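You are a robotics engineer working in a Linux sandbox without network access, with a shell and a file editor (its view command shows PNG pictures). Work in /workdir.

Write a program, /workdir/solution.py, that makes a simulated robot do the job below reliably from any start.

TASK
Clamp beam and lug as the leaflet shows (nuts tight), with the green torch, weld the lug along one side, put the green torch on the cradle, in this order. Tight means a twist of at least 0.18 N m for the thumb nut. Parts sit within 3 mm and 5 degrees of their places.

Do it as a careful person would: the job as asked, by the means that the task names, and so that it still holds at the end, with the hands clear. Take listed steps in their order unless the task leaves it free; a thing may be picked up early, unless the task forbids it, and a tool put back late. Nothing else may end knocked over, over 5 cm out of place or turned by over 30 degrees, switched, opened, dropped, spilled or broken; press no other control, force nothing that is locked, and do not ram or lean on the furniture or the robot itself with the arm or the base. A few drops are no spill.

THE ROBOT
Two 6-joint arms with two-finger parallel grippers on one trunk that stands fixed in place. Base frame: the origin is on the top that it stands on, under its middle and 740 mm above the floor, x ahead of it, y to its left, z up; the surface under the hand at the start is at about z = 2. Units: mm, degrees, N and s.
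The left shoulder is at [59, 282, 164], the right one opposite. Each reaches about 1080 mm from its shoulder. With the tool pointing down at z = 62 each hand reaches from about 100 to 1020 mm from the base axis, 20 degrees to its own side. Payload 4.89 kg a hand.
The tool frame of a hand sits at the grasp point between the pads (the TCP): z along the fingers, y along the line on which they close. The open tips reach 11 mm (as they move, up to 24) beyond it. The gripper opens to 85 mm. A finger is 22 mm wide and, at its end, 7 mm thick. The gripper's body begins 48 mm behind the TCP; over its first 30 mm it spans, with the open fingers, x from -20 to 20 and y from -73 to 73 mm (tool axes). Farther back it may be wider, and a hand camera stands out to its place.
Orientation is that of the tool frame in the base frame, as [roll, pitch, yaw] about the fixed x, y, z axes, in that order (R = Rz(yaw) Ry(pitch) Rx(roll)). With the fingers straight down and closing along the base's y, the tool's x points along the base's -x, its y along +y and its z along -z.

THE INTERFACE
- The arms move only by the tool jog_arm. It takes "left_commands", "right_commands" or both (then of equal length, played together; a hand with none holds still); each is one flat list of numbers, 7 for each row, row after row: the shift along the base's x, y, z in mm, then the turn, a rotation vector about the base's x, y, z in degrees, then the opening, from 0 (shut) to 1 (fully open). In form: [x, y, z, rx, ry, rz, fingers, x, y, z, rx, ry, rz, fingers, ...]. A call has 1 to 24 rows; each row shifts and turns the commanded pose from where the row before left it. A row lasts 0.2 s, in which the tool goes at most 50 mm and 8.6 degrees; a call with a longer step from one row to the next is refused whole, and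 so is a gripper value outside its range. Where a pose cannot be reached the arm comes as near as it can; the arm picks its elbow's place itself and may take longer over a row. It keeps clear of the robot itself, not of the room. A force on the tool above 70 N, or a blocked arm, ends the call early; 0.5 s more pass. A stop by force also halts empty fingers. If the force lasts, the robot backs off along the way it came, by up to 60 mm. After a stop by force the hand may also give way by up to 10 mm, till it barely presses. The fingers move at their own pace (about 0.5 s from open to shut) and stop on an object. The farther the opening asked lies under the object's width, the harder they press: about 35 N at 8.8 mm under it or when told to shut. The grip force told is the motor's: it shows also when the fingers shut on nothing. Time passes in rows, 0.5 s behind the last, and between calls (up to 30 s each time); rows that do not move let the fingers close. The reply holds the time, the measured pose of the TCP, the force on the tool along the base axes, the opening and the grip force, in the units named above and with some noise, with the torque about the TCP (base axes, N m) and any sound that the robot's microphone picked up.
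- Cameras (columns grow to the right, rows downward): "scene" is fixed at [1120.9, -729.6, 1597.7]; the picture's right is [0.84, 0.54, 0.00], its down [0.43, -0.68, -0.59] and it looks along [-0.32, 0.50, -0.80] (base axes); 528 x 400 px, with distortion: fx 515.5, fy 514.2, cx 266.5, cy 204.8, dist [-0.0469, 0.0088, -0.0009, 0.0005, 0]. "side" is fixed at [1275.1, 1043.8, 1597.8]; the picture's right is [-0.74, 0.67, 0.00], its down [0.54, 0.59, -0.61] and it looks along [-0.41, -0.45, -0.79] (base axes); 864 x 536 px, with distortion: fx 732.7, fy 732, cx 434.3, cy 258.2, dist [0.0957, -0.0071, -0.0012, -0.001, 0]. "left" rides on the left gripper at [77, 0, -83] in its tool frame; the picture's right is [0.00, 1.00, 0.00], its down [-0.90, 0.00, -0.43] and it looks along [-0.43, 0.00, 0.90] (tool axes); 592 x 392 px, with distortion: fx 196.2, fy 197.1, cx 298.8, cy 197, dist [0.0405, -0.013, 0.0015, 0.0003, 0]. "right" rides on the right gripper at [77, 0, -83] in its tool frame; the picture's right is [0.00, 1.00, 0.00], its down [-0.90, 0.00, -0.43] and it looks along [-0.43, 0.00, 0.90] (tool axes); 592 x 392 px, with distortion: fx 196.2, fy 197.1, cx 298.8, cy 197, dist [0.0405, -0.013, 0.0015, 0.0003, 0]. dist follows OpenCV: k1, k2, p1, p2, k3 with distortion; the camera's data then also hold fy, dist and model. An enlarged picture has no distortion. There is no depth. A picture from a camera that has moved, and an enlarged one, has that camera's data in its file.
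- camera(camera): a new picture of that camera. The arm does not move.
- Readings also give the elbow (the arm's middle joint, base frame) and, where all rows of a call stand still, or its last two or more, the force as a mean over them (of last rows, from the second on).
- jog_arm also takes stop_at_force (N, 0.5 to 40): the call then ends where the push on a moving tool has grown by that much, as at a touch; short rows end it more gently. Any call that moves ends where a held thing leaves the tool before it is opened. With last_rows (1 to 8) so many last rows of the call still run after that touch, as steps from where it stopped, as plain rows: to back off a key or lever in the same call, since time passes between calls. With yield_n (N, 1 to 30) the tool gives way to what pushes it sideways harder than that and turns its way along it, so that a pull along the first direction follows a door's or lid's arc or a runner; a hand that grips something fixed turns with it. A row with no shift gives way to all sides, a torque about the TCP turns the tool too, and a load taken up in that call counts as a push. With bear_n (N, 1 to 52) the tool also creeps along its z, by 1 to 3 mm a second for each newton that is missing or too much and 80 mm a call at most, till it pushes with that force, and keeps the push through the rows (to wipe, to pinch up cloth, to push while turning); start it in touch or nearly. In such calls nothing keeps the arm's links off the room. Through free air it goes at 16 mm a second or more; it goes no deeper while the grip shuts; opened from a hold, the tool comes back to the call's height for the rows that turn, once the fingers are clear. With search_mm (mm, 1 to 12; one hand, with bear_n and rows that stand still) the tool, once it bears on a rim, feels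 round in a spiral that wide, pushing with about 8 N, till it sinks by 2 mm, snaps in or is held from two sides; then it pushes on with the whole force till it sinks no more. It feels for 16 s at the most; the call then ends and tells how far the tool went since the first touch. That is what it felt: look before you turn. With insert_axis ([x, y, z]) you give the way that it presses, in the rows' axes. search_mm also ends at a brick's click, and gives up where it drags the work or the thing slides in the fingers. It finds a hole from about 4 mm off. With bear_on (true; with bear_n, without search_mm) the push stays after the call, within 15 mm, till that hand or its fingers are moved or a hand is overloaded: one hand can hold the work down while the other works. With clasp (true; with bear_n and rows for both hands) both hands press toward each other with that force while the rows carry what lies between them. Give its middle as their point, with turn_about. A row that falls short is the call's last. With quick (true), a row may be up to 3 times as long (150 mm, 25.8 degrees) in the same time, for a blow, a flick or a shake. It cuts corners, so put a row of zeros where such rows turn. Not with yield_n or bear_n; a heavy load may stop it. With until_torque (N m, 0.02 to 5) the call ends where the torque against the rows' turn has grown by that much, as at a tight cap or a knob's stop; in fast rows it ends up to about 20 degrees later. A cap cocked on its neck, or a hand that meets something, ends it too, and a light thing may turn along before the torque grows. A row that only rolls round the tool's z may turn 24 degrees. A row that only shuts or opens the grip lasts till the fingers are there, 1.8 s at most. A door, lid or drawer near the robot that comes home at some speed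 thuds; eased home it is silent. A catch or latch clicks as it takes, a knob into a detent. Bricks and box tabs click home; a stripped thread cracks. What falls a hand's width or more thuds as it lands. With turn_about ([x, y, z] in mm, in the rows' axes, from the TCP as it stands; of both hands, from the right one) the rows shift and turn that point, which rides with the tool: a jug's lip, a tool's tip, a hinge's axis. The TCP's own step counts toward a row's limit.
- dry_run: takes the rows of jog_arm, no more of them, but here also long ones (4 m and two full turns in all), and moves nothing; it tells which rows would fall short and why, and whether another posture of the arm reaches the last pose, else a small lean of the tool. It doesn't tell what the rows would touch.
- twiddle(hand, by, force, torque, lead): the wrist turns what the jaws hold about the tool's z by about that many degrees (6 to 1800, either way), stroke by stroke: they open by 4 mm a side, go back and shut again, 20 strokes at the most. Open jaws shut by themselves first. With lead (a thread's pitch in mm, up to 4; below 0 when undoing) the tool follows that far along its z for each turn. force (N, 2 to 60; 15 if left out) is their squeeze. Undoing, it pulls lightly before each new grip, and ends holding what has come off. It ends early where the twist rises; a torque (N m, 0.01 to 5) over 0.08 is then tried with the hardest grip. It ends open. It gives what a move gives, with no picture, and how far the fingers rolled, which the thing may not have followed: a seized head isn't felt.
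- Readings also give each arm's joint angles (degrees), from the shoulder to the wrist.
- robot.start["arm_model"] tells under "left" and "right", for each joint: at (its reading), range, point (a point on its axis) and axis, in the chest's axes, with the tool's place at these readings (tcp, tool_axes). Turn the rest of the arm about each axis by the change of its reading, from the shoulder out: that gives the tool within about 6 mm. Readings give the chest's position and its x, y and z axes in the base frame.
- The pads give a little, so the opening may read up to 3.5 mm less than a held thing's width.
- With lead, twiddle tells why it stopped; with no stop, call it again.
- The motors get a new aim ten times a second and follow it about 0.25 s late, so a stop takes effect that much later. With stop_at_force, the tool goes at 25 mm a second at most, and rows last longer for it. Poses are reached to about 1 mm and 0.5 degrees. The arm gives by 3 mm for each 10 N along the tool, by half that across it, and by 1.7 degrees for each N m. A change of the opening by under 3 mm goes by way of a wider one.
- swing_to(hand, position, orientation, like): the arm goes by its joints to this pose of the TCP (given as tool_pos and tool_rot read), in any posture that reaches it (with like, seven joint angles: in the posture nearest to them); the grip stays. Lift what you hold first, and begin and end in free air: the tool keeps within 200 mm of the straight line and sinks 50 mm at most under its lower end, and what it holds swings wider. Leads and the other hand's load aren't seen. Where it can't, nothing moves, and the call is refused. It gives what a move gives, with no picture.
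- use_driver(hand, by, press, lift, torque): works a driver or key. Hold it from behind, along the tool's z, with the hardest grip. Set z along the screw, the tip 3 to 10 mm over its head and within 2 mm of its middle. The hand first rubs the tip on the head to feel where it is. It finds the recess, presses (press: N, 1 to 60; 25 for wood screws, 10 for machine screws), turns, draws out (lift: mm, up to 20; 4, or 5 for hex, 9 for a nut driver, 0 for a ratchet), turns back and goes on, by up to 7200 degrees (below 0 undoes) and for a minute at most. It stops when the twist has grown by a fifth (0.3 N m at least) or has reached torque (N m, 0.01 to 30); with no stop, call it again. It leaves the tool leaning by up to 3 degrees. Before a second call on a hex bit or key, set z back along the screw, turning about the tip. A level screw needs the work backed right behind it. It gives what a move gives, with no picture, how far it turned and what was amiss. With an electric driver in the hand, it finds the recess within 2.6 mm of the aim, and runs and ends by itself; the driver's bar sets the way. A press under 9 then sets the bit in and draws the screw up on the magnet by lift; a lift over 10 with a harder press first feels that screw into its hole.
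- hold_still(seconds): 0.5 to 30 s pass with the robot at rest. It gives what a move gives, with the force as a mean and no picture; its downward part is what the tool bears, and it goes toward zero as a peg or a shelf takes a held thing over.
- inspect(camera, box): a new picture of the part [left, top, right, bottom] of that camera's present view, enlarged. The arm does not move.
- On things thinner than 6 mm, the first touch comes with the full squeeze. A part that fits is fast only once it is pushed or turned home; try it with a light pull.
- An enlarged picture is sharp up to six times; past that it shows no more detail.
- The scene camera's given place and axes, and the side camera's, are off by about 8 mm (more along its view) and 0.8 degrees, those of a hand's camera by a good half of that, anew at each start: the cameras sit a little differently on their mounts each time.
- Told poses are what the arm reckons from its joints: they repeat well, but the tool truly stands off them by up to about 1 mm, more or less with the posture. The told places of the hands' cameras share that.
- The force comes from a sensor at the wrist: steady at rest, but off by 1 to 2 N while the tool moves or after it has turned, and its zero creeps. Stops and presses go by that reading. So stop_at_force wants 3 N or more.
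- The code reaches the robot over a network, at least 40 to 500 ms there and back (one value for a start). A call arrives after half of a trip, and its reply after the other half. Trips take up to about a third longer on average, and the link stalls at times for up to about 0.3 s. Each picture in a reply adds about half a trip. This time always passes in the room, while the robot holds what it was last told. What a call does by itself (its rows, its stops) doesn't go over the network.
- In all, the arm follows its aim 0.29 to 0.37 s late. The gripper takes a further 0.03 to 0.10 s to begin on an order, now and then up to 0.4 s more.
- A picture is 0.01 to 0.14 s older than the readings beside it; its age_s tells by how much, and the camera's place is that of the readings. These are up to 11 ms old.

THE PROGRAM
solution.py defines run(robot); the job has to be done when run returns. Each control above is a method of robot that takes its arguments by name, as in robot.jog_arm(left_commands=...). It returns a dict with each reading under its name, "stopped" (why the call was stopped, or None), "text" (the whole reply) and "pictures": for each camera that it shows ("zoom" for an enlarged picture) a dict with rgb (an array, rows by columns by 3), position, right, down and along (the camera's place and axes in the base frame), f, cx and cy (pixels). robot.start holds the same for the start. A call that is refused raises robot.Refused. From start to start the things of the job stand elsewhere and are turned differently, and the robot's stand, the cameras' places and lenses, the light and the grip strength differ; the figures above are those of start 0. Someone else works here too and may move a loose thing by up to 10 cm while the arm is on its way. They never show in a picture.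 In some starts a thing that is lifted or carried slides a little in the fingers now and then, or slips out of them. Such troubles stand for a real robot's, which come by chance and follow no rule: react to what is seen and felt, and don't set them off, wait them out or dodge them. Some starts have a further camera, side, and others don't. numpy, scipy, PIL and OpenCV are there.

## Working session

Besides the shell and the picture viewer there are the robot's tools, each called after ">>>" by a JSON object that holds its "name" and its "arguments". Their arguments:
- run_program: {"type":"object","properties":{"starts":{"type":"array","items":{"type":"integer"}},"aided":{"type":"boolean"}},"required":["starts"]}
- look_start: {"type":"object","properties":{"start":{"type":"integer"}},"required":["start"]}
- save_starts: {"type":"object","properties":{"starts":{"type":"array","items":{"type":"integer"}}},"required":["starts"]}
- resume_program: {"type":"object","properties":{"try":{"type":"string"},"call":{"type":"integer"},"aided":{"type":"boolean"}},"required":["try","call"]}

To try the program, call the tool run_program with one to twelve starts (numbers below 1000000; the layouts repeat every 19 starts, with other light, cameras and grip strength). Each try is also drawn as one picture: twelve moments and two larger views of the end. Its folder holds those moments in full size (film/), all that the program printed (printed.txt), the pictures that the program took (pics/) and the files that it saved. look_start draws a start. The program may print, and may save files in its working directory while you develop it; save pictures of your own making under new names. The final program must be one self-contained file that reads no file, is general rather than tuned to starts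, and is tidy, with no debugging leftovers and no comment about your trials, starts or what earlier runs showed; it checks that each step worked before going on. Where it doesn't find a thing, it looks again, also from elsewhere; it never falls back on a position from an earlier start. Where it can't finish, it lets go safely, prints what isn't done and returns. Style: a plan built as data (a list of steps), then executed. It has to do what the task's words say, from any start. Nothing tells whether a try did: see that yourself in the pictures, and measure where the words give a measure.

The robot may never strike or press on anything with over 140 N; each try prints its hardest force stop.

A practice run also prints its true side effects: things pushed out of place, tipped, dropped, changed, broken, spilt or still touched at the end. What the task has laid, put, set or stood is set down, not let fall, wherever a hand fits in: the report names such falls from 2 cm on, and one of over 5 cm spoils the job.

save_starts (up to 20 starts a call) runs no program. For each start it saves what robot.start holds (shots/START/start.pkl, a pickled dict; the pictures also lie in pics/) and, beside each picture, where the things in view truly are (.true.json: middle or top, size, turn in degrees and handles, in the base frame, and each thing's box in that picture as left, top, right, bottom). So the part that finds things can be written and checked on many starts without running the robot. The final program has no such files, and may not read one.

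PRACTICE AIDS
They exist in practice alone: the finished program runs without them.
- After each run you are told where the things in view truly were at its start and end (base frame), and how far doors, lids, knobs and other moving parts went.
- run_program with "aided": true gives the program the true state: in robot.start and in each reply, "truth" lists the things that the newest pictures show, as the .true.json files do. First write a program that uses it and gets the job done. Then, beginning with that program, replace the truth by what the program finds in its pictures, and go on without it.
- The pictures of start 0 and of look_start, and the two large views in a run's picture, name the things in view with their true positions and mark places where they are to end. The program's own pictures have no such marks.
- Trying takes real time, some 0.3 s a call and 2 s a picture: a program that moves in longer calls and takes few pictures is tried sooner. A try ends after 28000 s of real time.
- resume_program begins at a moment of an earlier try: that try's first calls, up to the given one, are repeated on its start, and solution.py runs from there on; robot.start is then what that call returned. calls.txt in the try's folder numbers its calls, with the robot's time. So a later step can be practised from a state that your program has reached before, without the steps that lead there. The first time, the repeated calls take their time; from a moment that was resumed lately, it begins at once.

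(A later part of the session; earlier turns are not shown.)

View /workdir/runs/031_start156/film.png

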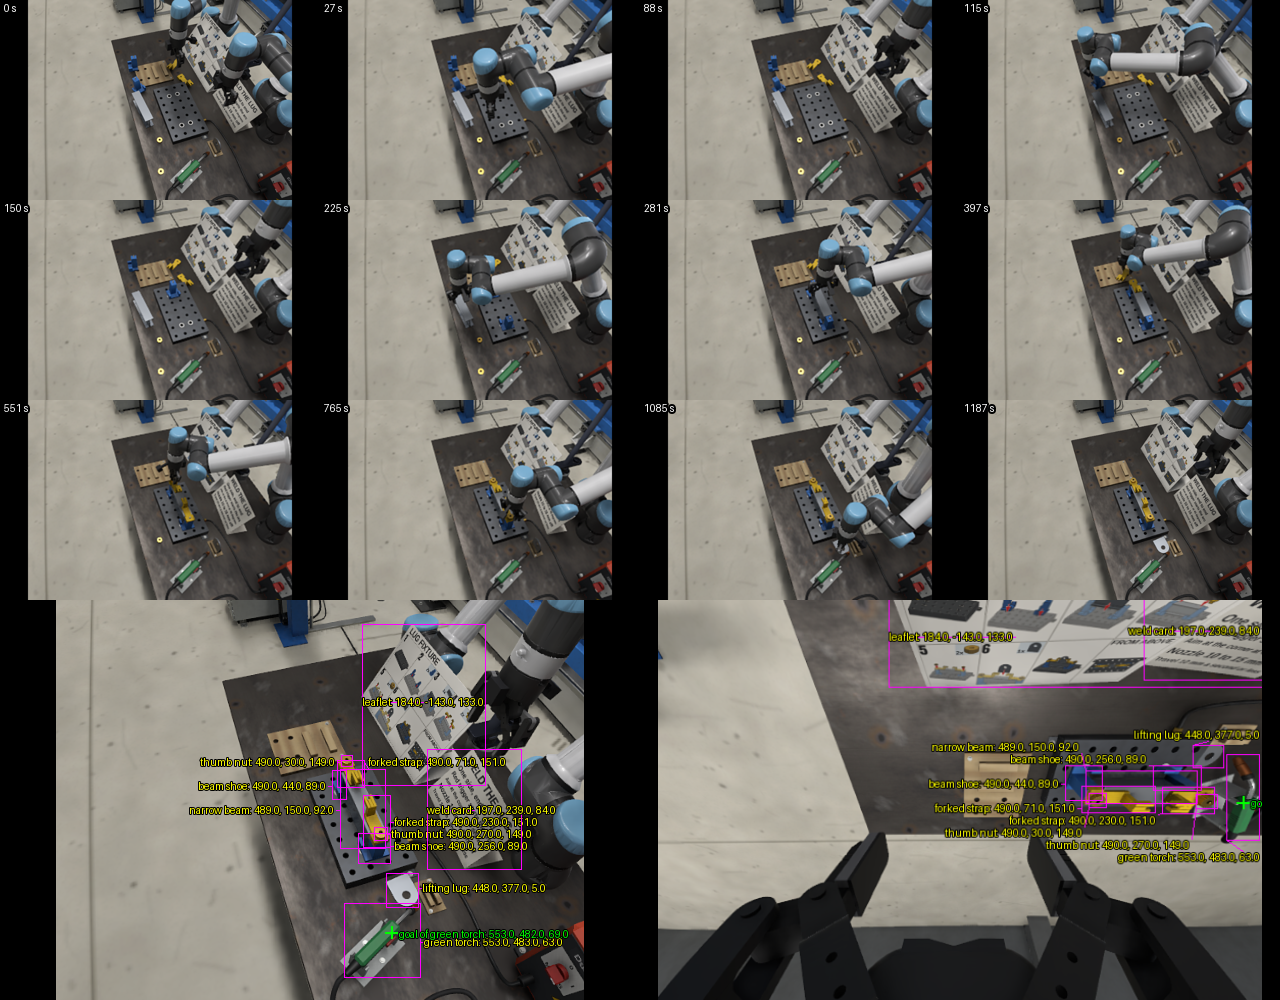

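View /workdir/dev/t1.png

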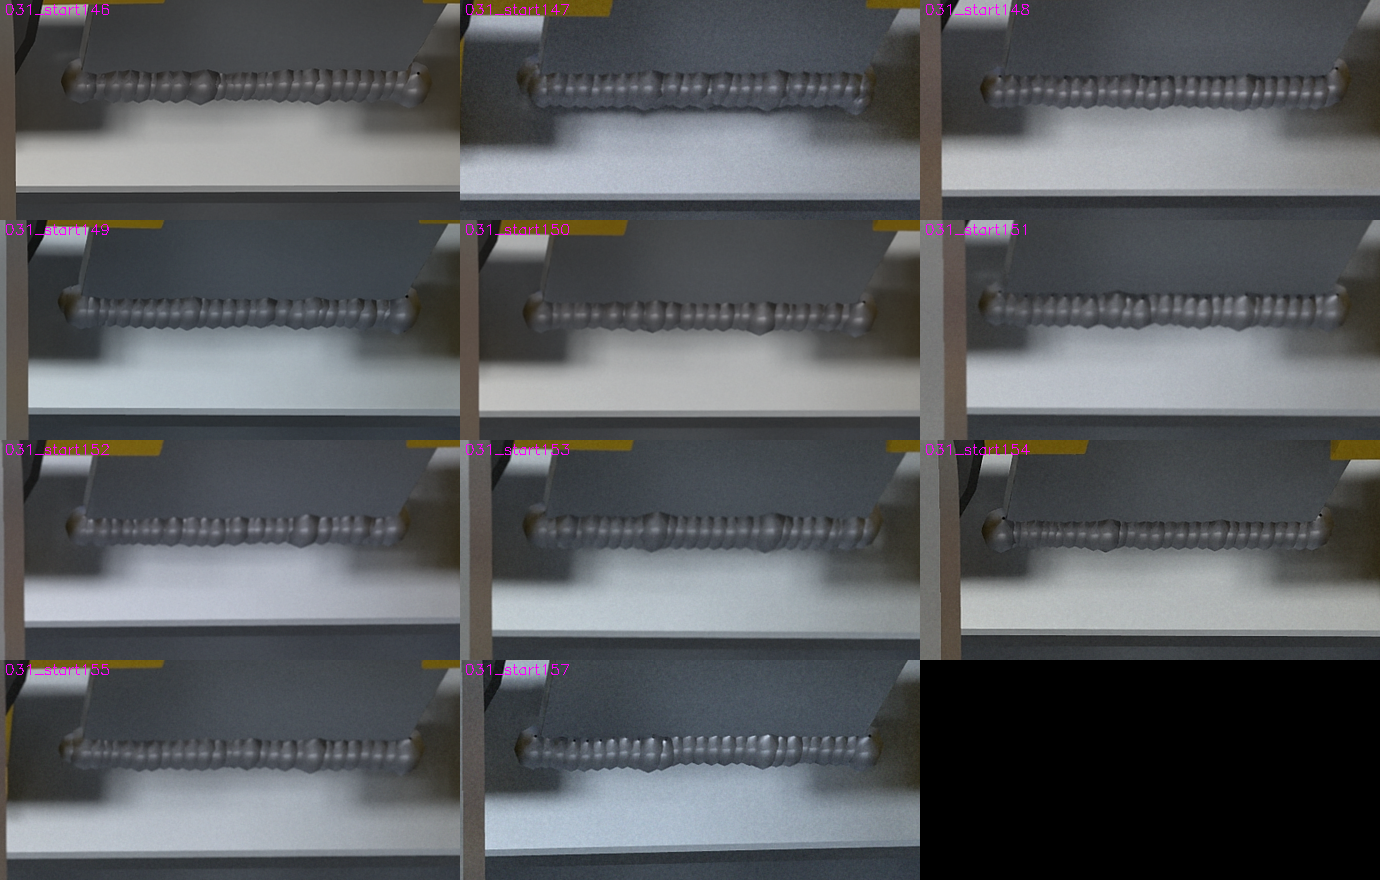

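```bash
cd /workdir && cp solution.py /tmp/solution_v031.py; sed -n 470,530p runs/031_start156/calls.txt | awk '{printf "%s %s %s | ", $1,$2,$4}'; echo; ls runs/031_start156/pics | grep png | tail -75 | tr '\n' ' '; cat dev/tile.py dev/sim.py dev/h.py dev/audit.py; cat src/b_models.py
```

```text
470 1009.7 inspect | 471 1010.0 inspect | 472 1010.4 inspect | 473 1011.0 inspect | 474 1011.3 inspect | 475 1011.7 inspect | 476 1012.1 inspect | 477 1024.1 jog_arm | 478 1028.1 jog_arm | 479 1029.3 hold_still | 480 1034.2 jog_arm | 481 1035.4 hold_still | 482 1037.1 jog_arm | 483 1038.3 hold_still | 484 1040.3 jog_arm | 485 1043.0 jog_arm | 486 1046.9 jog_arm | 487 1047.2 inspect | 488 1047.5 inspect | 489 1047.8 inspect | 490 1048.2 inspect | 491 1048.5 inspect | 492 1048.9 inspect | 493 1049.5 inspect | 494 1049.8 inspect | 495 1050.3 inspect | 496 1050.6 inspect | 497 1081.8 jog_arm | 498 1085.1 jog_arm | 499 1086.3 hold_still | 500 1091.2 jog_arm | 501 1092.4 hold_still | 502 1094.1 jog_arm | 503 1095.3 hold_still | 504 1097.4 jog_arm | 505 1100.1 jog_arm | 506 1103.4 jog_arm | 507 1103.6 inspect | 508 1103.9 inspect | 509 1104.3 inspect | 510 1104.6 inspect | 511 1105.0 inspect | 512 1105.4 inspect | 513 1105.9 inspect | 514 1106.3 inspect | 515 1106.6 inspect | 516 1107.0 inspect | 517 1114.4 jog_arm | 518 1119.3 jog_arm | 519 1120.5 hold_still | 520 1125.4 jog_arm | 521 1126.7 hold_still | 522 1128.5 jog_arm | 523 1129.7 hold_still | 524 1131.8 jog_arm | 525 1134.5 jog_arm | 526 1139.4 jog_arm | 527 1139.6 inspect | 528 1139.9 inspect | 529 1140.2 inspect | 530 1140.6 inspect | 
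475_zoom.png 476_zoom.png 477_zoom.png 478_zoom.png 479_zoom.png 480_zoom.png 481_zoom.png 492_zoom.png 494_zoom.png 495_zoom.png 496_zoom.png 497_zoom.png 498_zoom.png 499_zoom.png 500_zoom.png 501_zoom.png 502_zoom.png 513_zoom.png 514_zoom.png 515_zoom.png 516_zoom.png 517_zoom.png 518_zoom.png 519_zoom.png 520_zoom.png 521_zoom.png 522_zoom.png 534_zoom.png 535_zoom.png 536_zoom.png 537_zoom.png 538_zoom.png 539_zoom.png 540_zoom.png 541_zoom.png 542_zoom.png 543_zoom.png 555_zoom.png 556_zoom.png 557_zoom.png 558_zoom.png 559_zoom.png 560_zoom.png 561_zoom.png 562_zoom.png 563_zoom.png 564_zoom.png 575_zoom.png 576_zoom.png 577_zoom.png 578_zoom.png 579_zoom.png 580_zoom.png 581_zoom.png 582_zoom.png 583_zoom.png 585_zoom.png 586_zoom.png 587_zoom.png 588_zoom.png 589_zoom.png 590_zoom.png 591_zoom.png 592_zoom.png 593_zoom.png 594_zoom.png 595_zoom.png 596_zoom.png 597_zoom.png 609_zoom.png 610_zoom.png 611_zoom.png 612_zoom.png 613_zoom.png 614_zoom.png import sys,cv2,numpy as np
out=sys.argv[1]; cols=int(sys.argv[2]); sc=float(sys.argv[3]); fs=sys.argv[4:]
ims=[cv2.imread(f) for f in fs]
H=max(i.shape[0] for i in ims); W=max(i.shape[1] for i in ims)
o=[]
for f,i in zip(fs,ims):
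    c=np.zeros((H,W,3),np.uint8); c[:i.shape[0],:i.shape[1]]=i
    c=cv2.resize(c,None,fx=sc,fy=sc,interpolation=cv2.INTER_AREA if sc<1 else cv2.INTER_CUBIC)
    cv2.putText(c,f.split('/')[-1][:-4],(4,14),0,0.45,(255,0,255),1); o.append(c)
while len(o)%cols: o.append(o[0]*0)
cv2.imwrite(out,np.vstack([np.hstack(o[i:i+cols]) for i in range(0,len(o),cols)]))
"""offline dry run of the planner, with travel"""
exec(open('/workdir/dev/load.py').read())
def go(rig,arm,goal):
    t=time.process_time()
    for k,r in enumerate((22,8)):
        way=rig.way_to(arm,goal,r)
        if way: break
    arm.joints=goal; arm.pose=arm.posture(goal)[0][0]
    t=time.process_time()-t
    return ('NOWAY' if not way else f"{len(way)}{'t'*k}")+(f'({t:.0f}s)' if t>3 else '')
def play(rig,name,quiet=False,ways=True):
    out=[]
    for n in range(5):
        t=time.process_time()
        loose=[x for x in rig.all_but(*rig.fitted) if x.name==name]; m=choose_transfer(rig,loose)
        if not m:
            try: a,fr=choose_shove(rig,loose[0])
            except Trouble as e: out.append('FAIL '+str(e)); return False,out
            sh=fr[3][:3,3]-fr[2][:3,3]; loose[0].pose=shifted(loose[0].pose,sh)
            out.append(f'SHOVE {a.side} {sh.round()} lean {angle_between(fr[0][:3,2],-Z):.0f} room {rig.room(a,a.joints_for(fr),6,None,rig.all_but(loose[0]),REST_JOINTS).min(1).round()} {time.process_time()-t:.0f}s'); continue
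        s=tell(m)+f' {time.process_time()-t:.0f}s'; a=m.arm; a.opening=m.take.opening; w=[]
        if ways:
            tool=m.take.place.pose@m.grasp.pose; w.append(go(rig,a,a.joints_for(tool@APPROACH)[0]))
            a.held,a.grip,a.opening=m.thing,inverse(m.grasp.pose),m.grasp.width; a.joints=a.joints_for(shifted(tool,m.take.lift))[0]
            tool=m.leave.place.pose@m.grasp.pose; w.append(go(rig,a,a.joints_for(shifted(tool,(m.leave.place.lead_in+33)*Z))[0]))
        m.thing.pose=(m.leave.place.tips_into or m.leave.place).pose.copy()
        if ways:
            a.held=None; a.opening=m.leave.opening; a.joints=a.joints_for(tool@APPROACH)[0]; w.append(go(rig,a,REST_JOINTS))
        out.append(s+' '+' '.join(w))
        if m.leave.place.is_seat:
            if name=='nut': m.thing.pose=shifted(m.thing.pose,-7*Z)
            rig.fitted.append(m.thing); return True,out
    return False,out+['LOOP']
if __name__=='__main__':
  for run in sys.argv[1:]:
    rig=world('/workdir/runs/'+run)[0] if run.startswith('007') else state(run,1)
    lines=[]
    for name in ('shoe','shoe','beam','strap','strap','nut','nut','lug'):
        ok,out=play(rig,name)
        if not ok or len(out)>1 or 'NOWAY' in out[0] or 't' in out[0].split('s ')[-1]: lines+=out
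    print(run,*lines,sep='\n  ',flush=True)
# ---- dev harness
import pickle, time, traceback, os, sys
np.set_printoptions(precision=2, suppress=True, linewidth=200)
DEV = dict(n=0, log=None, k=0, rig=None)
RESUME = None   # (state file, first step)
LAST = None
NO_SIDE = False
def heading(frame): return np.degrees(np.arctan2(frame[1, 0], frame[0, 0]))
def wrap(angle): return (angle + 180) % 360 - 180
def log(*a):
    if DEV['log'] is None: DEV['log'] = open('log.txt', 'w')
    print(*a, file=DEV['log'], flush=True)
def brief(p): return f"{p[:3,3].round(1)} h{heading(p):.1f} t{angle_between(p[:3,2],Z):.1f}"
class Spy:
    def __init__(s, robot): s._r = robot; s.start = robot.start; s.Refused = robot.Refused
    def __getattr__(s, name):
        def f(**k):
            try: r = getattr(s._r, name)(**k)
            except s._r.Refused as e:
                log('  REFUSED', name, e); raise
            DEV['n'] += 1
            if name not in ('inspect', 'camera'):
                sides = [x for x in ('left', 'right') if x + '_commands' in k or k.get('hand') == x]
                extra = [l for l in r['text'].split('\n') if l and not l.startswith(('left_', 'right_', 'chest', 'clock', 'left joints', 'right joints'))]
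                who = [fr.name for fr in traceback.extract_stack()[-8:-1] if fr.name not in ('call', 'jog', 'follow', 'wrapped', '_spy_jog')][-2:]
                if name == 'hold_still' and DEV['rig']: sides = [x for x, a in DEV['rig'].arms.items() if a.held]
                if sides or extra:
                    log(f"  {DEV['n']} {r.get('clock')}s {'/'.join(who)}", *[f"{x[0]} {r[x+'_tool_pos']} e{(r[x+'_tool_pos']-DEV.get('aims',{}).get(x,np.array(r[x+'_tool_pos']))).round(1).tolist()} F{r[x+'_contact_force']} T{r[x+'_wrist_torque']} o{r[x+'_opening']} g{r[x+'_grasp_force']}".replace(', ', ' ') for x in sides], *extra)
            elif 'truth' in r: DEV['truth'] = r['truth']
            return r
        return f
def _draw(v, things, others):
    im = v.rgb[..., ::-1].copy()
    for t in things:
        i = v.visible_edges(t, [*things, *others])
        if not len(i): continue
        px, _ = v.project(apply(t.pose, t.solid.points[i])); _, _, m, c, ps = v.match_edges(t, i, 0.8)
        for p, ok in zip(px, (np.abs(m) < np.maximum(0.8, 1.1 * ps)) & (c > 0.25)):
            cv2.circle(im, tuple((p * 16).round().astype(int)), 14, ((0, 255, 0) if t is things[0] else (255, 255, 0)) if ok else (0, 0, 255), -1, cv2.LINE_AA, 4)
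    return cv2.resize(im, (int(im.shape[1] * 392 / im.shape[0]), 392), interpolation=cv2.INTER_AREA)
def _state(rig):
    ix = {id(t): k for k, t in enumerate(rig.things)}
    return dict(mounts=rig.mounts, things=[(t.name, t.pose) for t in rig.things], fitted=[ix[id(t)] for t in rig.fitted], unsettled={ix[id(t)]: v for t, v in rig.unsettled.items()}, homes=rig.homes,
                arms={s: (ix.get(id(a.held)), a.grip, a.held_width, a.held_from and (a.held_from.place.pose, a.held_from.place.lead_in, a.held_from.opening), a.asked_opening, a.way_out, a.pose, a.opening) for s, a in rig.arms.items()}, call=DEV['n'])
def _pack(v): return dict(camera=v.camera, balls=v.robot_balls, jpg=cv2.imencode('.jpg', v.rgb, [1, 97])[1], picture=dict(f=v.focal, cx=v.centre[0], cy=v.centre[1], position=v.told[:3, 3], right=v.told[:3, 0], down=v.told[:3, 1], along=v.told[:3, 2]))
_look = Rig.look
def _spy_look(self, *a, **k):
    v = _look(self, *a, **k); DEV.setdefault('views', []).append(v); return v
Rig.look = _spy_look
_jog = Rig.jog
def _spy_jog(self, rows, **o):
    aims = {a: a.aim[:3, 3] + np.sum(r, axis=0)[:3] for a, r in rows.items()}
    DEV['aims'] = {a.side: p for a, p in aims.items()}
    try: return _jog(self, rows, **o)
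    finally: DEV['aims'] = {}
Rig.jog = _spy_jog
_measure = measure
def measure(rig, thing, *a, **k):
    before = thing.pose; DEV['views'] = []; state = _state(rig)
    ok = _measure(rig, thing, *a, **k)
    views = DEV['views']; DEV['k'] += 1; others = rig.all_but(thing)
    log(f" M{DEV['k']} {thing.name} {ok} {brief(thing.pose)} moved {thing.pose[:3,3]-before[:3,3]} {spin_of(thing.pose[:3,:3]@before[:3,:3].T)}", ' '.join('%s %.2f/%d' % (v.camera[:2], *support([v], thing, others)) for v in views))
    pickle.dump(dict(state=state, index=rig.things.index(thing), after=thing.pose, views=[_pack(v) for v in views], poses=[v.pose for v in views]), open(f"m{DEV['k']:03d}.pkl", 'wb'))
    return ok
_find = find
def find(rig, views, thing, *a):
    t = time.process_time(); ok = _find(rig, views, thing, *a)
    log(f" find {thing.name} {ok} {len(views)} views", brief(thing.pose) + ' %.2f/%d' % support(views, thing, rig.things, 1.2) if ok else '', f'{time.process_time()-t:.0f}s')
    return ok
def _with_views(f):
    def wrapped(rig):
        DEV['views'] = []; state = _state(rig)
        try: f(rig)
        finally:
            DEV['k'] += 1
            pickle.dump(dict(state=state, end=_state(rig), views=[_pack(v) for v in DEV['views']]), open(f"b{DEV['k']:03d}.pkl", 'wb'))
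        log(f" B{DEV['k']}", ' '.join('%s %.2f/%d' % (t.name, *support(DEV['views'][:2 * len(rig.finders) - 2], t, rig.things, 1.5)) for t in rig.things if t.name in PARTS + SIGNS))
    return wrapped
check_bench = _with_views(check_bench)
_bare = bare_places
def bare_places(rig):
    r = _bare(rig); state = _state(rig); DEV['k'] += 1
    pickle.dump(dict(state=state, end=state, views=[_pack(v) for v in DEV['views'][-1:]]), open(f"b{DEV['k']:03d}.pkl", 'wb'))
    log(f" SEAM{DEV['k']}", r)
    return r
_lay = lay_bead
def lay_bead(*a):
    d = _lay(*a); log(' DRIFT', a[1:], round(d, 2)); return d
PLAN[0].action = _with_views(survey)
_choose = choose_transfer
def choose_transfer(rig, things):
    t = time.process_time(); m = _choose(rig, things); name = things[0].name
    if not m: return log(f" PLAN {name} SHOVE", things[0].middle.round())
    a, b = m.take.place.pose @ m.grasp.pose, m.leave.place.pose @ m.grasp.pose
    log(f" PLAN {name} {m.thing.middle.round()} {m.arm.side} w{m.grasp.width:.0f} {'' if m.leave.place.is_seat else 'STOP'} to {brief(m.leave.place.pose)} cost {m.cost:.1f} ({m.take.cost:.1f} {m.leave.cost:.1f}) lean {angle_between(a[:3,2],-Z):.0f} {angle_between(b[:3,2],-Z):.0f} {time.process_time()-t:.0f}s")
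    return m
_print = print
def print(*a, **k):
    _print(*a, **k)
    if 'file' not in k: log('!!', *a)
_carry = carry_out
def carry_out(rig, step):
    k = ALL.index(step) if step in ALL else 99; DEV['rig'] = rig
    pickle.dump(_state(rig), open(f'state{k}.pkl', 'wb'))
    log(f"STEP {k} {step.title} (call {DEV['n']}, {time.time()-DEV['t0']:.0f}s)")
    return _carry(rig, step)
ALL = list(PLAN)
_init = Rig.__init__
def _resumed(self, robot):
    if RESUME:
        robot.start = pickle.load(open(f'/workdir/runs/{RESUME[0]}/first.pkl', 'rb'))
    if NO_SIDE: robot.start['pictures'].pop('side', None)
    pickle.dump(robot.start, open('first.pkl', 'wb'))
    _init(self, robot)
    if RESUME:
        s = pickle.load(open(f'/workdir/runs/{RESUME[0]}/state{RESUME[1]}.pkl', 'rb'))
        self.call('hold_still', seconds=0.5)
        for a in self.arms.values(): a.aim = a.pose
        self.mounts, self.homes = s['mounts'], s['homes']; DEV['n'] += s['call']
        self.things = [Thing(n, {'plate': PLATE, 'earth lead': FEET_AND_EARTH_LEAD}.get(n) or SEARCHES[n][0], p) for n, p in s['things']]
        self.fitted = [self.things[k] for k in s['fitted']]; self.unsettled = {self.things[k]: v for k, v in s.get('unsettled', {}).items()}
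        for side, a in self.arms.items():
            h, a.grip, a.held_width, a.held_from, a.asked_opening, a.way_out = s['arms'][side][:6]
            a.held = None if h is None else self.things[h]
            a.held_from = Stance(0, Place(*a.held_from[:2]), a.held_from[2]) if isinstance(a.held_from, tuple) else None
Rig.__init__ = _resumed
_run = run
def run(robot):
    DEV['t0'] = time.time()
    PLAN[:] = ALL[RESUME[1] if RESUME else 0:LAST]
    try: _run(Spy(robot))
    except Exception:
        print(traceback.format_exc()[-900:])
    if DEV['rig']: pickle.dump(_state(DEV['rig']), open(f'state{LAST or len(ALL)}.pkl', 'wb'))
    log(f"END call {DEV['n']} {time.time()-DEV['t0']:.0f}s")
DROPS = {}
_take = take
def take(rig, arm, thing, grasp, stance):
    _take(rig, arm, thing, grasp, stance)
    rng = DEV.setdefault('rng', np.random.default_rng(int(abs(rig.finders['scene'].told[:3, 3]).sum() * 10)))
    if rng.uniform() < DROPS.pop(thing.name, 0):
        goal = shifted(arm.pose, rng.normal(size=3) * [7, 7, 0] - 10 * Z) @ pose(rotation=spin(rng.normal(size=3) * 7))
        rig.move(arm, goal, 0.2)
        log(f' DROP {thing.name} from {brief(thing.pose)}')
        held, arm.held = arm.held, None
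        rig.set_fingers(arm, arm.opening + 14); rig.call('hold_still', seconds=1); rig.follow(arm, [shifted(arm.pose, 25 * Z)], 0.2); rig.set_fingers(arm, 0)
        raise Trouble(f'TEST DROP {thing.name}')
CARRY_DROPS = {}
_lower = lower
def lower(rig, arm, place):
    thing = arm.held
    rng = DEV.setdefault('rng', np.random.default_rng(int(abs(rig.finders['scene'].told[:3, 3]).sum() * 10)))
    if place.is_seat and rng.uniform() < CARRY_DROPS.get(thing.name, 0):
        del CARRY_DROPS[thing.name]
        way = filled_in(rig.way_to(arm, arm.joints_for(shifted(place.pose, (place.lead_in + HOVER + 25) * Z) @ inverse(arm.grip))[0], 8))
        rig.travel(arm, way[int(rng.uniform(0.1, 0.9) * len(way))])
        log(f' DROP {thing.name} from {brief(thing.pose)}')
        rig.unsettled[thing] = thing.middle[None]; arm.held = None
        rig.set_fingers(arm, arm.opening + 6); rig.call('hold_still', seconds=1); rig.follow(arm, [shifted(arm.pose, 25 * Z)], 0.2); rig.set_fingers(arm, 0)
        raise Trouble(f'TEST DROP {thing.name}')
    return _lower(rig, arm, place)
"""samples fallen poses, and asks the planner whether they can be recovered"""
exec(open('/workdir/dev/sim.py').read().split("if __name__")[0])
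np.set_printoptions(precision=1,suppress=True,linewidth=200)
NAMES={1:'shoe',2:'shoe',3:'beam',4:'strap',5:'strap',6:'nut',7:'nut',8:'lug'}
RUNS=[f'026_start{k}' for k in range(114,126)]+['020_start%d'%k for k in (88,89,90,91,92,93,94)]
import os
RUNS=[r for r in RUNS if os.path.exists(f'/workdir/runs/{r}/state9.pkl')]
def come_to_rest(solid, spots, turns, heights, cell):
    inner = solid.middle + grid([-8] * 3, [8] * 3, 1).reshape(-1, 3) * solid.radius / 8
    outline = np.vstack([solid.corners, solid.spread(80)[0], inner[solid.distance(inner) < 0][::1 if solid is LUG else 4]]) - solid.middle
    for step in np.geomspace(14, 0.3, 26):
        arms = outline @ turns.transpose(0, 2, 1)
        cells = np.clip((spots[:, None] + arms[..., :2] - BENCH[0]) / cell + 0.5, 0, np.array(heights.shape) - 1)
        needed = heights[cells[..., 0].astype(int), cells[..., 1].astype(int)] - arms[..., 2]
        turns = spin(step * unit(np.cross(arms[np.arange(len(arms)), needed.argmax(1)], Z))) @ turns
    return np.column_stack([spots, needed.max(1)]), turns
def case(seed):
    rng=np.random.default_rng(seed); run=RUNS[rng.integers(len(RUNS))]; step=1+seed%8; name=NAMES[step]
    rig=state(run,step); after=state(run,step+1)
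    seat=after.fitted[-1]
    rest=[t.middle for t in after.all_but(*after.fitted) if t.name==name]
    thing=max([t for t in rig.all_but(*rig.fitted) if t.name==name],key=lambda t:min([np.linalg.norm(t.middle-m) for m in rest]+[999]))
    u=rng.uniform()**1.5; spot=(thing.middle+(seat.middle-thing.middle)*u)[:2]+rng.normal(size=2)*25
    spot[0]=min(spot[0],730)
    H=height_map([t for t in rig.all_but(thing) if np.linalg.norm(t.middle[:2]-spot)<t.solid.radius+160],3); n=30
    turn=Rotation.from_quat(rng.normal(size=(1,4))).as_matrix(); mid=np.append(spot,999)
    for k in range(12):
        spots=mid[:2]+rng.normal(size=(n,2))*3*(np.arange(n)>0)[:,None]
        m,t=come_to_rest(thing.solid,spots,turn.repeat(n,0),H,3)
        score=m[:,2]+0.45*np.linalg.norm(spots-mid[:2],axis=1); b=score.argmin()
        if score[b]>mid[2]-0.3: break
        mid,turn=m[b],t[b:b+1]
    thing.pose=pose(mid-turn[0]@thing.solid.middle,turn[0])
    return run,step,rig,thing
def takeable(rig,thing):
    if thing.name!='nut': return first_transfer(rig,thing,{})
    kind=KINDS['nut']; pl=Place(thing.pose,15)
    for a in rig.arms.values():
        for c,g in zip(least_costs(a,kind,[pl])[0],kind.grasps):
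            if c<np.inf and best_stance(rig,a,thing,pl,g).cost<np.inf: return True
def recover(rig,thing,out):
    for n in range(4):
        if takeable(rig,thing): return True
        if QUICK: return False
        try: a,fr=choose_shove(rig,thing)
        except Trouble as e: out.append(str(e)); return False
        sh=fr[3][:3,3]-fr[2][:3,3]; thing.pose=shifted(thing.pose,sh); rig.failures.append((a,fr[2]))
        out.append(f'SHOVE {a.side} {sh.round()} lean {angle_between(fr[0][:3,2],-Z):.0f}')
    return False
QUICK=len(sys.argv)>2
if __name__=='__main__':
    for seed in eval(sys.argv[1]):
        run,step,rig,thing=case(seed); head=f'{seed} {run} s{step} {thing.name} {(thing.middle-rig.one("plate").pose[:3,3]).round()} dn{-thing.pose[2,:3]}'
        t=time.process_time(); out=[]; ok=recover(rig,thing,out)
        print('OK  ' if ok else 'FAIL',head,f'{time.process_time()-t:.0f}s n{len(out)}','|',' || '.join(out),flush=True)


# ---------------------------------------------------------------- the things of the job, each in its own frame

PLATE_TOP = 42
SHOE_FLOOR, POST_TOP, STUD_TOP, STUD_X, PIN_LENGTH = 10, 90, 105, -20, 11
STRAP_THICKNESS, FORK_TOP = 8, 48
NUT_HEIGHT, THREAD_PITCH = 17, 1.25
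LUG_HALF_LENGTH, LUG_HALF_THICKNESS = 32, 3
NOZZLE_WAY = unit([1, 0, -1])
NOZZLE_END = 40 * X + 78 * NOZZLE_WAY
TORCH_IN_CRADLE = pose([64.5, 0, 85])
LUG_IN_HOLDER, LUG_SIDEWAYS_IN_HOLDER = pose([0, 0, 8]), pose([-33, 0, 40], spin(90 * Y))
WELDER_ON_LEAD = pose([580, 365, 0]) @ turn_by(-90)


def octagon(width, height, corner):
    return [(a * y, b * z) for a in (-1, 1) for b in (-1, 1)
            for y, z in ((width, height - corner), (width - corner, height))]


def sign(depth, width, height, lean):
    """A flat foot and a face that leans back from its front edge, in strips so that their boxes hug it."""
    levels = np.linspace(0, 1, int(height / 14))
    face = [np.array([(depth / 2 - lean * share - back, side * width / 2, height * share)
                      for share in (low, high) for back in (0, 1) for side in (-1, 1)])
            for low, high in zip(levels, levels[1:])]
    return Solid([box(-depth / 2, depth / 2 - 0.5, -width / 2, width / 2, 0, 0.8), *face], spacing=8)


PLATE_HOLES = [(x, y, PLATE_TOP) for x in range(-150, 151, 50) for y in (-75, -25, 25, 75)]
PLATE = Solid([box(-175, 175, -100, 100, 0, PLATE_TOP)],
              [(hole, 8, Z) for hole in PLATE_HOLES]
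              + [((x, y, PLATE_TOP + 0.2), 13.1, Z) for x in (-100, 100) for y in (-25, 25)], spacing=6)
FEET_AND_EARTH_LEAD = Solid(
    [box(175, 198, 58, 92, 0, 8), box(-198, -175, 58, 92, 0, 8), box(92.5, 107.5, 100, 122, 6, 23),
     *cord([(100, 122, 14), (103, 144, 12), (125, 160, 5), (190, 172, 5), (290, 178, 5), (470, 167, 5)], 4.5)],
    spacing=8)
SHOE = Solid([box(-35.8, 24, -34, 34, 0, SHOE_FLOOR),
              np.vstack([box(-35.8, -1, -15, 15, 9, POST_TOP - 2), box(-35.8, -3, -15, 15, 9, POST_TOP)]),
              *both_sides(prism(-0.6, 24, [(23.7, 9), (34, 9), (34, 30), (25.7, 30), (23.7, 28)])),
              *both_sides(turned(25 * Y, [(1, 7.8), (1.5 - PIN_LENGTH, 7.8), (-PIN_LENGTH, 6.3)])),
              turned(STUD_X * X, [(POST_TOP - 1, 4), (STUD_TOP - 1, 4), (STUD_TOP, 3)])], spacing=3)
BEAM = Solid([box(-100, 100, -23, 23, 0, 5), box(-100, 100, -23, 23, 75, 80), box(-100, 100, -1.9, 1.9, 1, 79)],
             spacing=4)
STRAP = Solid([box(-16, 73, -15.5, 15.5, 0, STRAP_THICKNESS), *both_sides(box(-14, 14, 15.5, 20.5, -10, 8)),
               box(61, 73, -11, 11, 7, 35), box(61, 85, -3.6, 3.6, 34, FORK_TOP),
               *both_sides(prism(61, 98, [(3.5, 34), (11, 34), (11, FORK_TOP), (5.5, FORK_TOP), (3.5, 46)]))],
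              [(STRAP_THICKNESS * Z, 4.45, Z), (0 * Z, 4.45, -Z)])
NUT = Solid([turned(0 * Z, [(4, 14.2), (NUT_HEIGHT, 14.2)]), turned(0 * Z, [(0, 8), (5, 8)])],
            [(NUT_HEIGHT * Z, 4.8, Z), (0 * Z, 4.8, -Z)] * 2, spacing=3)
LUG = Solid([np.vstack([box(-32, 32, -3, 3, 0, 1)] + [(32 * np.cos(a), y, 50 + 32 * np.sin(a))
                                                      for a in np.linspace(0, np.pi, 17) for y in (-3, 3)])],
            [((0, 3 * side, 53), 11.1, side * Y) for side in (-1, 1)])
HOLDER = Solid([box(-45, 45, -25, 25, 0, 8), *both_sides(box(-30, 30, 5.6, 16, 7, 26))])
BOARD = Solid([box(-110, 110, -90, 90, 0, 14), box(-87, -63, -50, 54, 1, 28), box(-22, 2, -50, 54, 1, 28)],
              [((x, y, 14), 8.5, Z) for x in (40, 90) for y in (-45, 35)], spacing=5)
TORCH = Solid([np.vstack([prism(-120, -6, octagon(15.1, 16.1, 6)), prism(-126, 0, octagon(9.5, 10.1, 3.8))]),
               turned(0 * X, [(-1, 4.6), (30, 4.6)], X), turned(0 * X, [(-125, 12.1), (-161, 7.8)], X),
               turned(40 * X, [(18.7, 10.5), (28.4, 10.5)], NOZZLE_WAY),
               turned(40 * X, [(28, 9.8), (59, 9.8), (77.6, 7)], NOZZLE_WAY),
               box(-52.4, -22.4, -21.5, -14, -8, 8)], spacing=3)
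CRADLE = Solid([box(-72.5, 72.5, -40, 40, 0, 4)]
               + [piece for x in (-59.5, 49.5) for piece in (
                   box(x, x + 10, -24, 24, 1, 69),
                   *both_sides(prism(x, x + 10, [(16, 68), (24, 68), (24, 87), (20.2, 87), (16, 79)])))], spacing=3)
LEAFLET = sign(193, 420, 265, 146)
CARD = sign(117, 270, 169, 93)
WELDER = Solid([np.vstack([prism(-145, 145, np.add(octagon(110, 140, 10), (0, 150))),
                           box(-155, 155, -100, 100, 20, 280)]),
                *cord([(-102, 0, 285), (-90, 0, 324), (90, 0, 324), (102, 0, 285)], 6.5),
                box(150, 186, -64, -32, 172, 204)], spacing=10)
```

```bash
cd /workdir && cat src/e_arm.py; ls runs/*/state8.pkl | tr '\n' ' '
```

```text
# ---------------------------------------------------------------- the arms

FULL_OPENING, SHOVING_OPENING, EMPTY_OPENING = 85, 6, 1.5
UPPER_ARM, FOREARM, WRIST, HAND = 425, 392, 100, 242
SHOULDER_ASIDE, ELBOW_ASIDE, WRIST_ASIDE = 138, 7, 134
REST_JOINTS = np.array([2, -34, 101, 77, 90, 2.0])
POINTING_DOWN = np.diag([-1.0, 1, -1])


def tip_reach(opening):
    """How far the finger tips stand out beyond the TCP."""
    return np.sqrt(57.15 ** 2 - (opening / 2 - 4.9) ** 2) - 32


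def hand_balls(opening):
    """Balls (x, y, z, radius) in the tool frame that make up the hand; the last three are its camera."""
    pad, tip = opening / 2, tip_reach(opening)
    finger = [(x, pad + 3.7, tip - back, 3.7) for x in (-7.3, 0, 7.3) for back in (3.7, 11, 19, 27, 34)]
    finger += [(x, pad + y, tip - 1, 1) for x in (-10, 10) for y in (1, 6)]
    for x in (-5, 5):
        finger += [(x, pad + 7.5, tip - 17, 5), (x, pad + 10, tip - 27, 8), (x, pad + 14, tip - 39, 11),
                   (x, pad + 21, tip - 50, 11), (x, pad / 2 + 40, tip / 2 - 61, 11), (2 * x, 6, -58, 10),
                   (x, 50 + pad / 5, -66 - pad / 2, 12), (2 * x, pad / 2 + 11, tip / 2 - 61, 10)]
    finger = np.array(finger)
    plug = [(-32, 0, -102, 22), (-44, 0, -168, 7), *itertools.product([-48], (-12, 12), (-89, -116), [6])]
    body = [(0, 12, -100, 38), (0, -12, -100, 38), (0, 0, -135, 42), (0, 0, -175, 42),
            (55, 0, -120, 22), (83, 9, -96, 28), (83, -9, -96, 28)]
    return np.vstack([finger, finger * [1, -1, 1, 1], plug, body])


def placed(balls, frames):
    moved = np.tile(balls, (len(frames), 1, 1))
    moved[..., :3] = balls[:, :3] @ frames[:, :3, :3].transpose(0, 2, 1) + frames[:, None, :3, 3]
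    return moved


def chain(start, end, radius, count):
    shares = np.linspace(0, 1, count)[:, None]
    centres = start[:, None] + shares * (end - start)[:, None]
    return np.concatenate([centres, np.full((*centres.shape[:2], 1), radius)], axis=2)


def ball_gaps(a, b):
    """The narrowest gap between two sets of balls, for each posture."""
    between = np.linalg.norm(a[..., :, None, :3] - b[..., None, :, :3], axis=-1)
    return (between - a[..., :, None, 3] - b[..., None, :, 3]).min((-2, -1))


class Arm:
    """One arm's geometry and newest readings. The left arm is worked out as a mirrored right arm."""

    SHOULDER_BALLS, LINK_BALLS = 5, 36

    def __init__(self, side, start):
        model = start["arm_model"][side]
        self.side = side
        self.base = np.add(start["chest position"], model["point"][0])
        self.mirror = np.array([1, 1 if side == "right" else -1, 1])
        limits = np.delete(model["range"], 2, axis=0)
        self.low = np.maximum(limits[:, 0] + 4, [-55, -50, 17, 15, 28, -180])
        self.high = np.minimum(limits[:, 1] - 4, [75, 80, 148, 190, 152, 180])
        self.held = self.grip = self.held_width = self.held_from = None
        self.way_out = []
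        self.read(start)
        self.aim = self.pose
        self.asked_opening = min(self.opening, FULL_OPENING)

    def read(self, reply):
        def reading(name):
            return np.array(reply[f"{self.side}_{name}"], float)

        self.pose = pose(reading("tool_pos"), Rotation.from_euler("xyz", reading("tool_rot"), degrees=True).as_matrix())
        self.force, self.torque = reading("contact_force"), reading("wrist_torque")
        self.opening, self.squeeze = float(reading("opening")), float(reading("grasp_force"))
        self.joints = self.joints_for(self.pose)[0]

    def joints_for(self, frames):
        """Joint angles, elbow up, for tool poses; NaN where out of reach."""
        frames = np.reshape(frames, (-1, 4, 4))
        tool_x, tool_z = frames[:, :3, 0] * self.mirror, frames[:, :3, 2] * self.mirror
        wrist = (frames[:, :3, 3] - self.base) * self.mirror - HAND * tool_z
        with np.errstate(invalid="ignore"):
            swing = np.arctan2(wrist[:, 1], wrist[:, 0]) - np.arcsin(WRIST_ASIDE / np.hypot(*wrist[:, :2].T))
            ahead = np.outer(np.cos(swing), X) + np.outer(np.sin(swing), Y)
            lean = np.arccos(np.clip(np.sum(tool_z * np.cross(Z, ahead), axis=1), -1, 1))
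            pitch = np.arctan2(-np.sum(tool_z * ahead, axis=1), -tool_z[:, 2])
            out, up = np.sum(wrist * ahead, axis=1) - WRIST * np.cos(pitch), wrist[:, 2] + WRIST * np.sin(pitch)
            elbow = np.arccos((out ** 2 + up ** 2 - UPPER_ARM ** 2 - FOREARM ** 2) / (2 * UPPER_ARM * FOREARM))
        lift = np.arctan2(out, up) - np.arctan2(FOREARM * np.sin(elbow), UPPER_ARM + FOREARM * np.cos(elbow))
        back = np.outer(np.sin(pitch), Z) - np.cos(pitch)[:, None] * ahead
        roll = np.arctan2(np.sum(tool_x * np.cross(tool_z, back), axis=1), np.sum(tool_x * back, axis=1))
        return np.degrees(np.column_stack([swing, lift, elbow, lift + elbow - pitch, lean, roll]))

    def allows(self, joints):
        return np.all((joints >= self.low) & (joints <= self.high), axis=-1)

    def posture(self, joints):
        """Tool poses and the balls of the links, from the shoulder out, for rows of joint angles."""
        swing, lift, elbow, bend, lean, roll = np.radians(np.reshape(joints, (-1, 6))).T[..., None]
        ahead = np.cos(swing) * X + np.sin(swing) * Y
        aside = np.cross(Z, ahead)
        upper = UPPER_ARM * (np.sin(lift) * ahead + np.cos(lift) * Z)
        fore = upper + FOREARM * (np.sin(lift + elbow) * ahead + np.cos(lift + elbow) * Z)
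        pitch = lift + elbow - bend
        back = np.sin(pitch) * Z - np.cos(pitch) * ahead
        wrist = fore + WRIST_ASIDE * aside - WRIST * back
        tool_z = np.cos(lean) * aside - np.sin(lean) * (np.sin(pitch) * ahead + np.cos(pitch) * Z)
        tool_x = np.cos(roll) * back + np.sin(roll) * np.cross(tool_z, back)
        balls = np.concatenate([chain(100 * aside, 160 * aside, 61, 2),
                                chain(SHOULDER_ASIDE * aside, upper + SHOULDER_ASIDE * aside, 52, 12),
                                chain(0.93 * upper + 180 * aside, upper, 68, 1),
                                chain(upper + 20 * aside, upper + 140 * aside, 60, 3),
                                chain(upper + ELBOW_ASIDE * aside, fore + ELBOW_ASIDE * aside, 42, 10),
                                chain(fore - 15 * aside, fore + 90 * aside, 45, 3),
                                chain(wrist + 115 * back, wrist + 40 * back, 45, 3),
                                chain(wrist - 18 * tool_z, wrist + 25 * tool_z, 45, 2)], axis=1)
        balls[..., :3] = balls[..., :3] * self.mirror + self.base
        frames = np.tile(np.eye(4), (len(balls), 1, 1))
        frames[:, :3, 3] = (wrist + HAND * tool_z) * self.mirror + self.base
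        frames[:, :3, 0], frames[:, :3, 2] = tool_x * self.mirror, tool_z * self.mirror
        frames[:, :3, 1] = np.cross(frames[:, :3, 2], frames[:, :3, 0])
        return frames, balls

    def balls(self, joints=None, opening=None, held=None):
        """The links, the hand and a held thing (posed in the tool frame) as balls, for each row of joint angles."""
        frames, links = self.posture(self.joints if joints is None else joints)
        hand = hand_balls(self.opening if opening is None else opening)
        if held is not None:
            points = np.vstack([held.solid.points[::max(1, len(held.solid.points) // 150)], held.solid.filling])
            hand = np.vstack([hand, np.pad(apply(held.pose, points), ((0, 0), (0, 1)))])
        return np.concatenate([links, placed(hand, frames)], axis=1)
runs/009_start6/state8.pkl runs/009_start9/state8.pkl runs/013_start39/state8.pkl runs/013_start41/state8.pkl runs/013_start43/state8.pkl runs/013_start45/state8.pkl runs/013_start51/state8.pkl runs/013_start52/state8.pkl runs/014_start38/state8.pkl runs/014_start4/state8.pkl runs/014_start40/state8.pkl runs/014_start45/state8.pkl runs/014_start48/state8.pkl runs/014_start49/state8.pkl runs/014_start50/state8.pkl runs/014_start53/state8.pkl runs/014_start54/state8.pkl runs/014_start56/state8.pkl runs/015_start57/state8.pkl runs/015_start59/state8.pkl runs/015_start62/state8.pkl runs/015_start65/state8.pkl runs/018_start58/state8.pkl runs/018_start64/state8.pkl runs/018_start74/state8.pkl runs/020_start76/state8.pkl runs/020_start77/state8.pkl runs/020_start78/state8.pkl runs/020_start79/state8.pkl runs/020_start81/state8.pkl runs/020_start82/state8.pkl runs/020_start83/state8.pkl runs/020_start84/state8.pkl runs/020_start85/state8.pkl runs/020_start89/state8.pkl runs/020_start90/state8.pkl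 runs/020_start93/state8.pkl runs/021_start102/state8.pkl runs/021_start109/state8.pkl runs/021_start112/state8.pkl runs/021_start80/state8.pkl runs/021_start86/state8.pkl runs/021_start87/state8.pkl runs/021_start88/state8.pkl runs/021_start91/state8.pkl runs/021_start92/state8.pkl runs/021_start94/state8.pkl runs/021_start96/state8.pkl runs/021_start98/state8.pkl runs/026_start114/state8.pkl runs/026_start115/state8.pkl runs/026_start116/state8.pkl runs/026_start117/state8.pkl runs/026_start118/state8.pkl runs/026_start119/state8.pkl runs/026_start120/state8.pkl runs/026_start121/state8.pkl runs/026_start122/state8.pkl runs/026_start123/state8.pkl runs/026_start124/state8.pkl runs/026_start125/state8.pkl runs/030_start138/state8.pkl runs/030_start140/state8.pkl runs/030_start141/state8.pkl runs/030_start143/state8.pkl runs/030_start144/state8.pkl runs/030_start145/state8.pkl 
```

```bash
cd /workdir && P=runs/031_start156/pics; python dev/tile.py dev/t.png 4 0.45 $P/{479,480,481,492,499,500,501,502,519,520,521,522,540,541,542,543,561,562,563,564,581,582,583,585}_zoom.png
```

```text
(no output)
```

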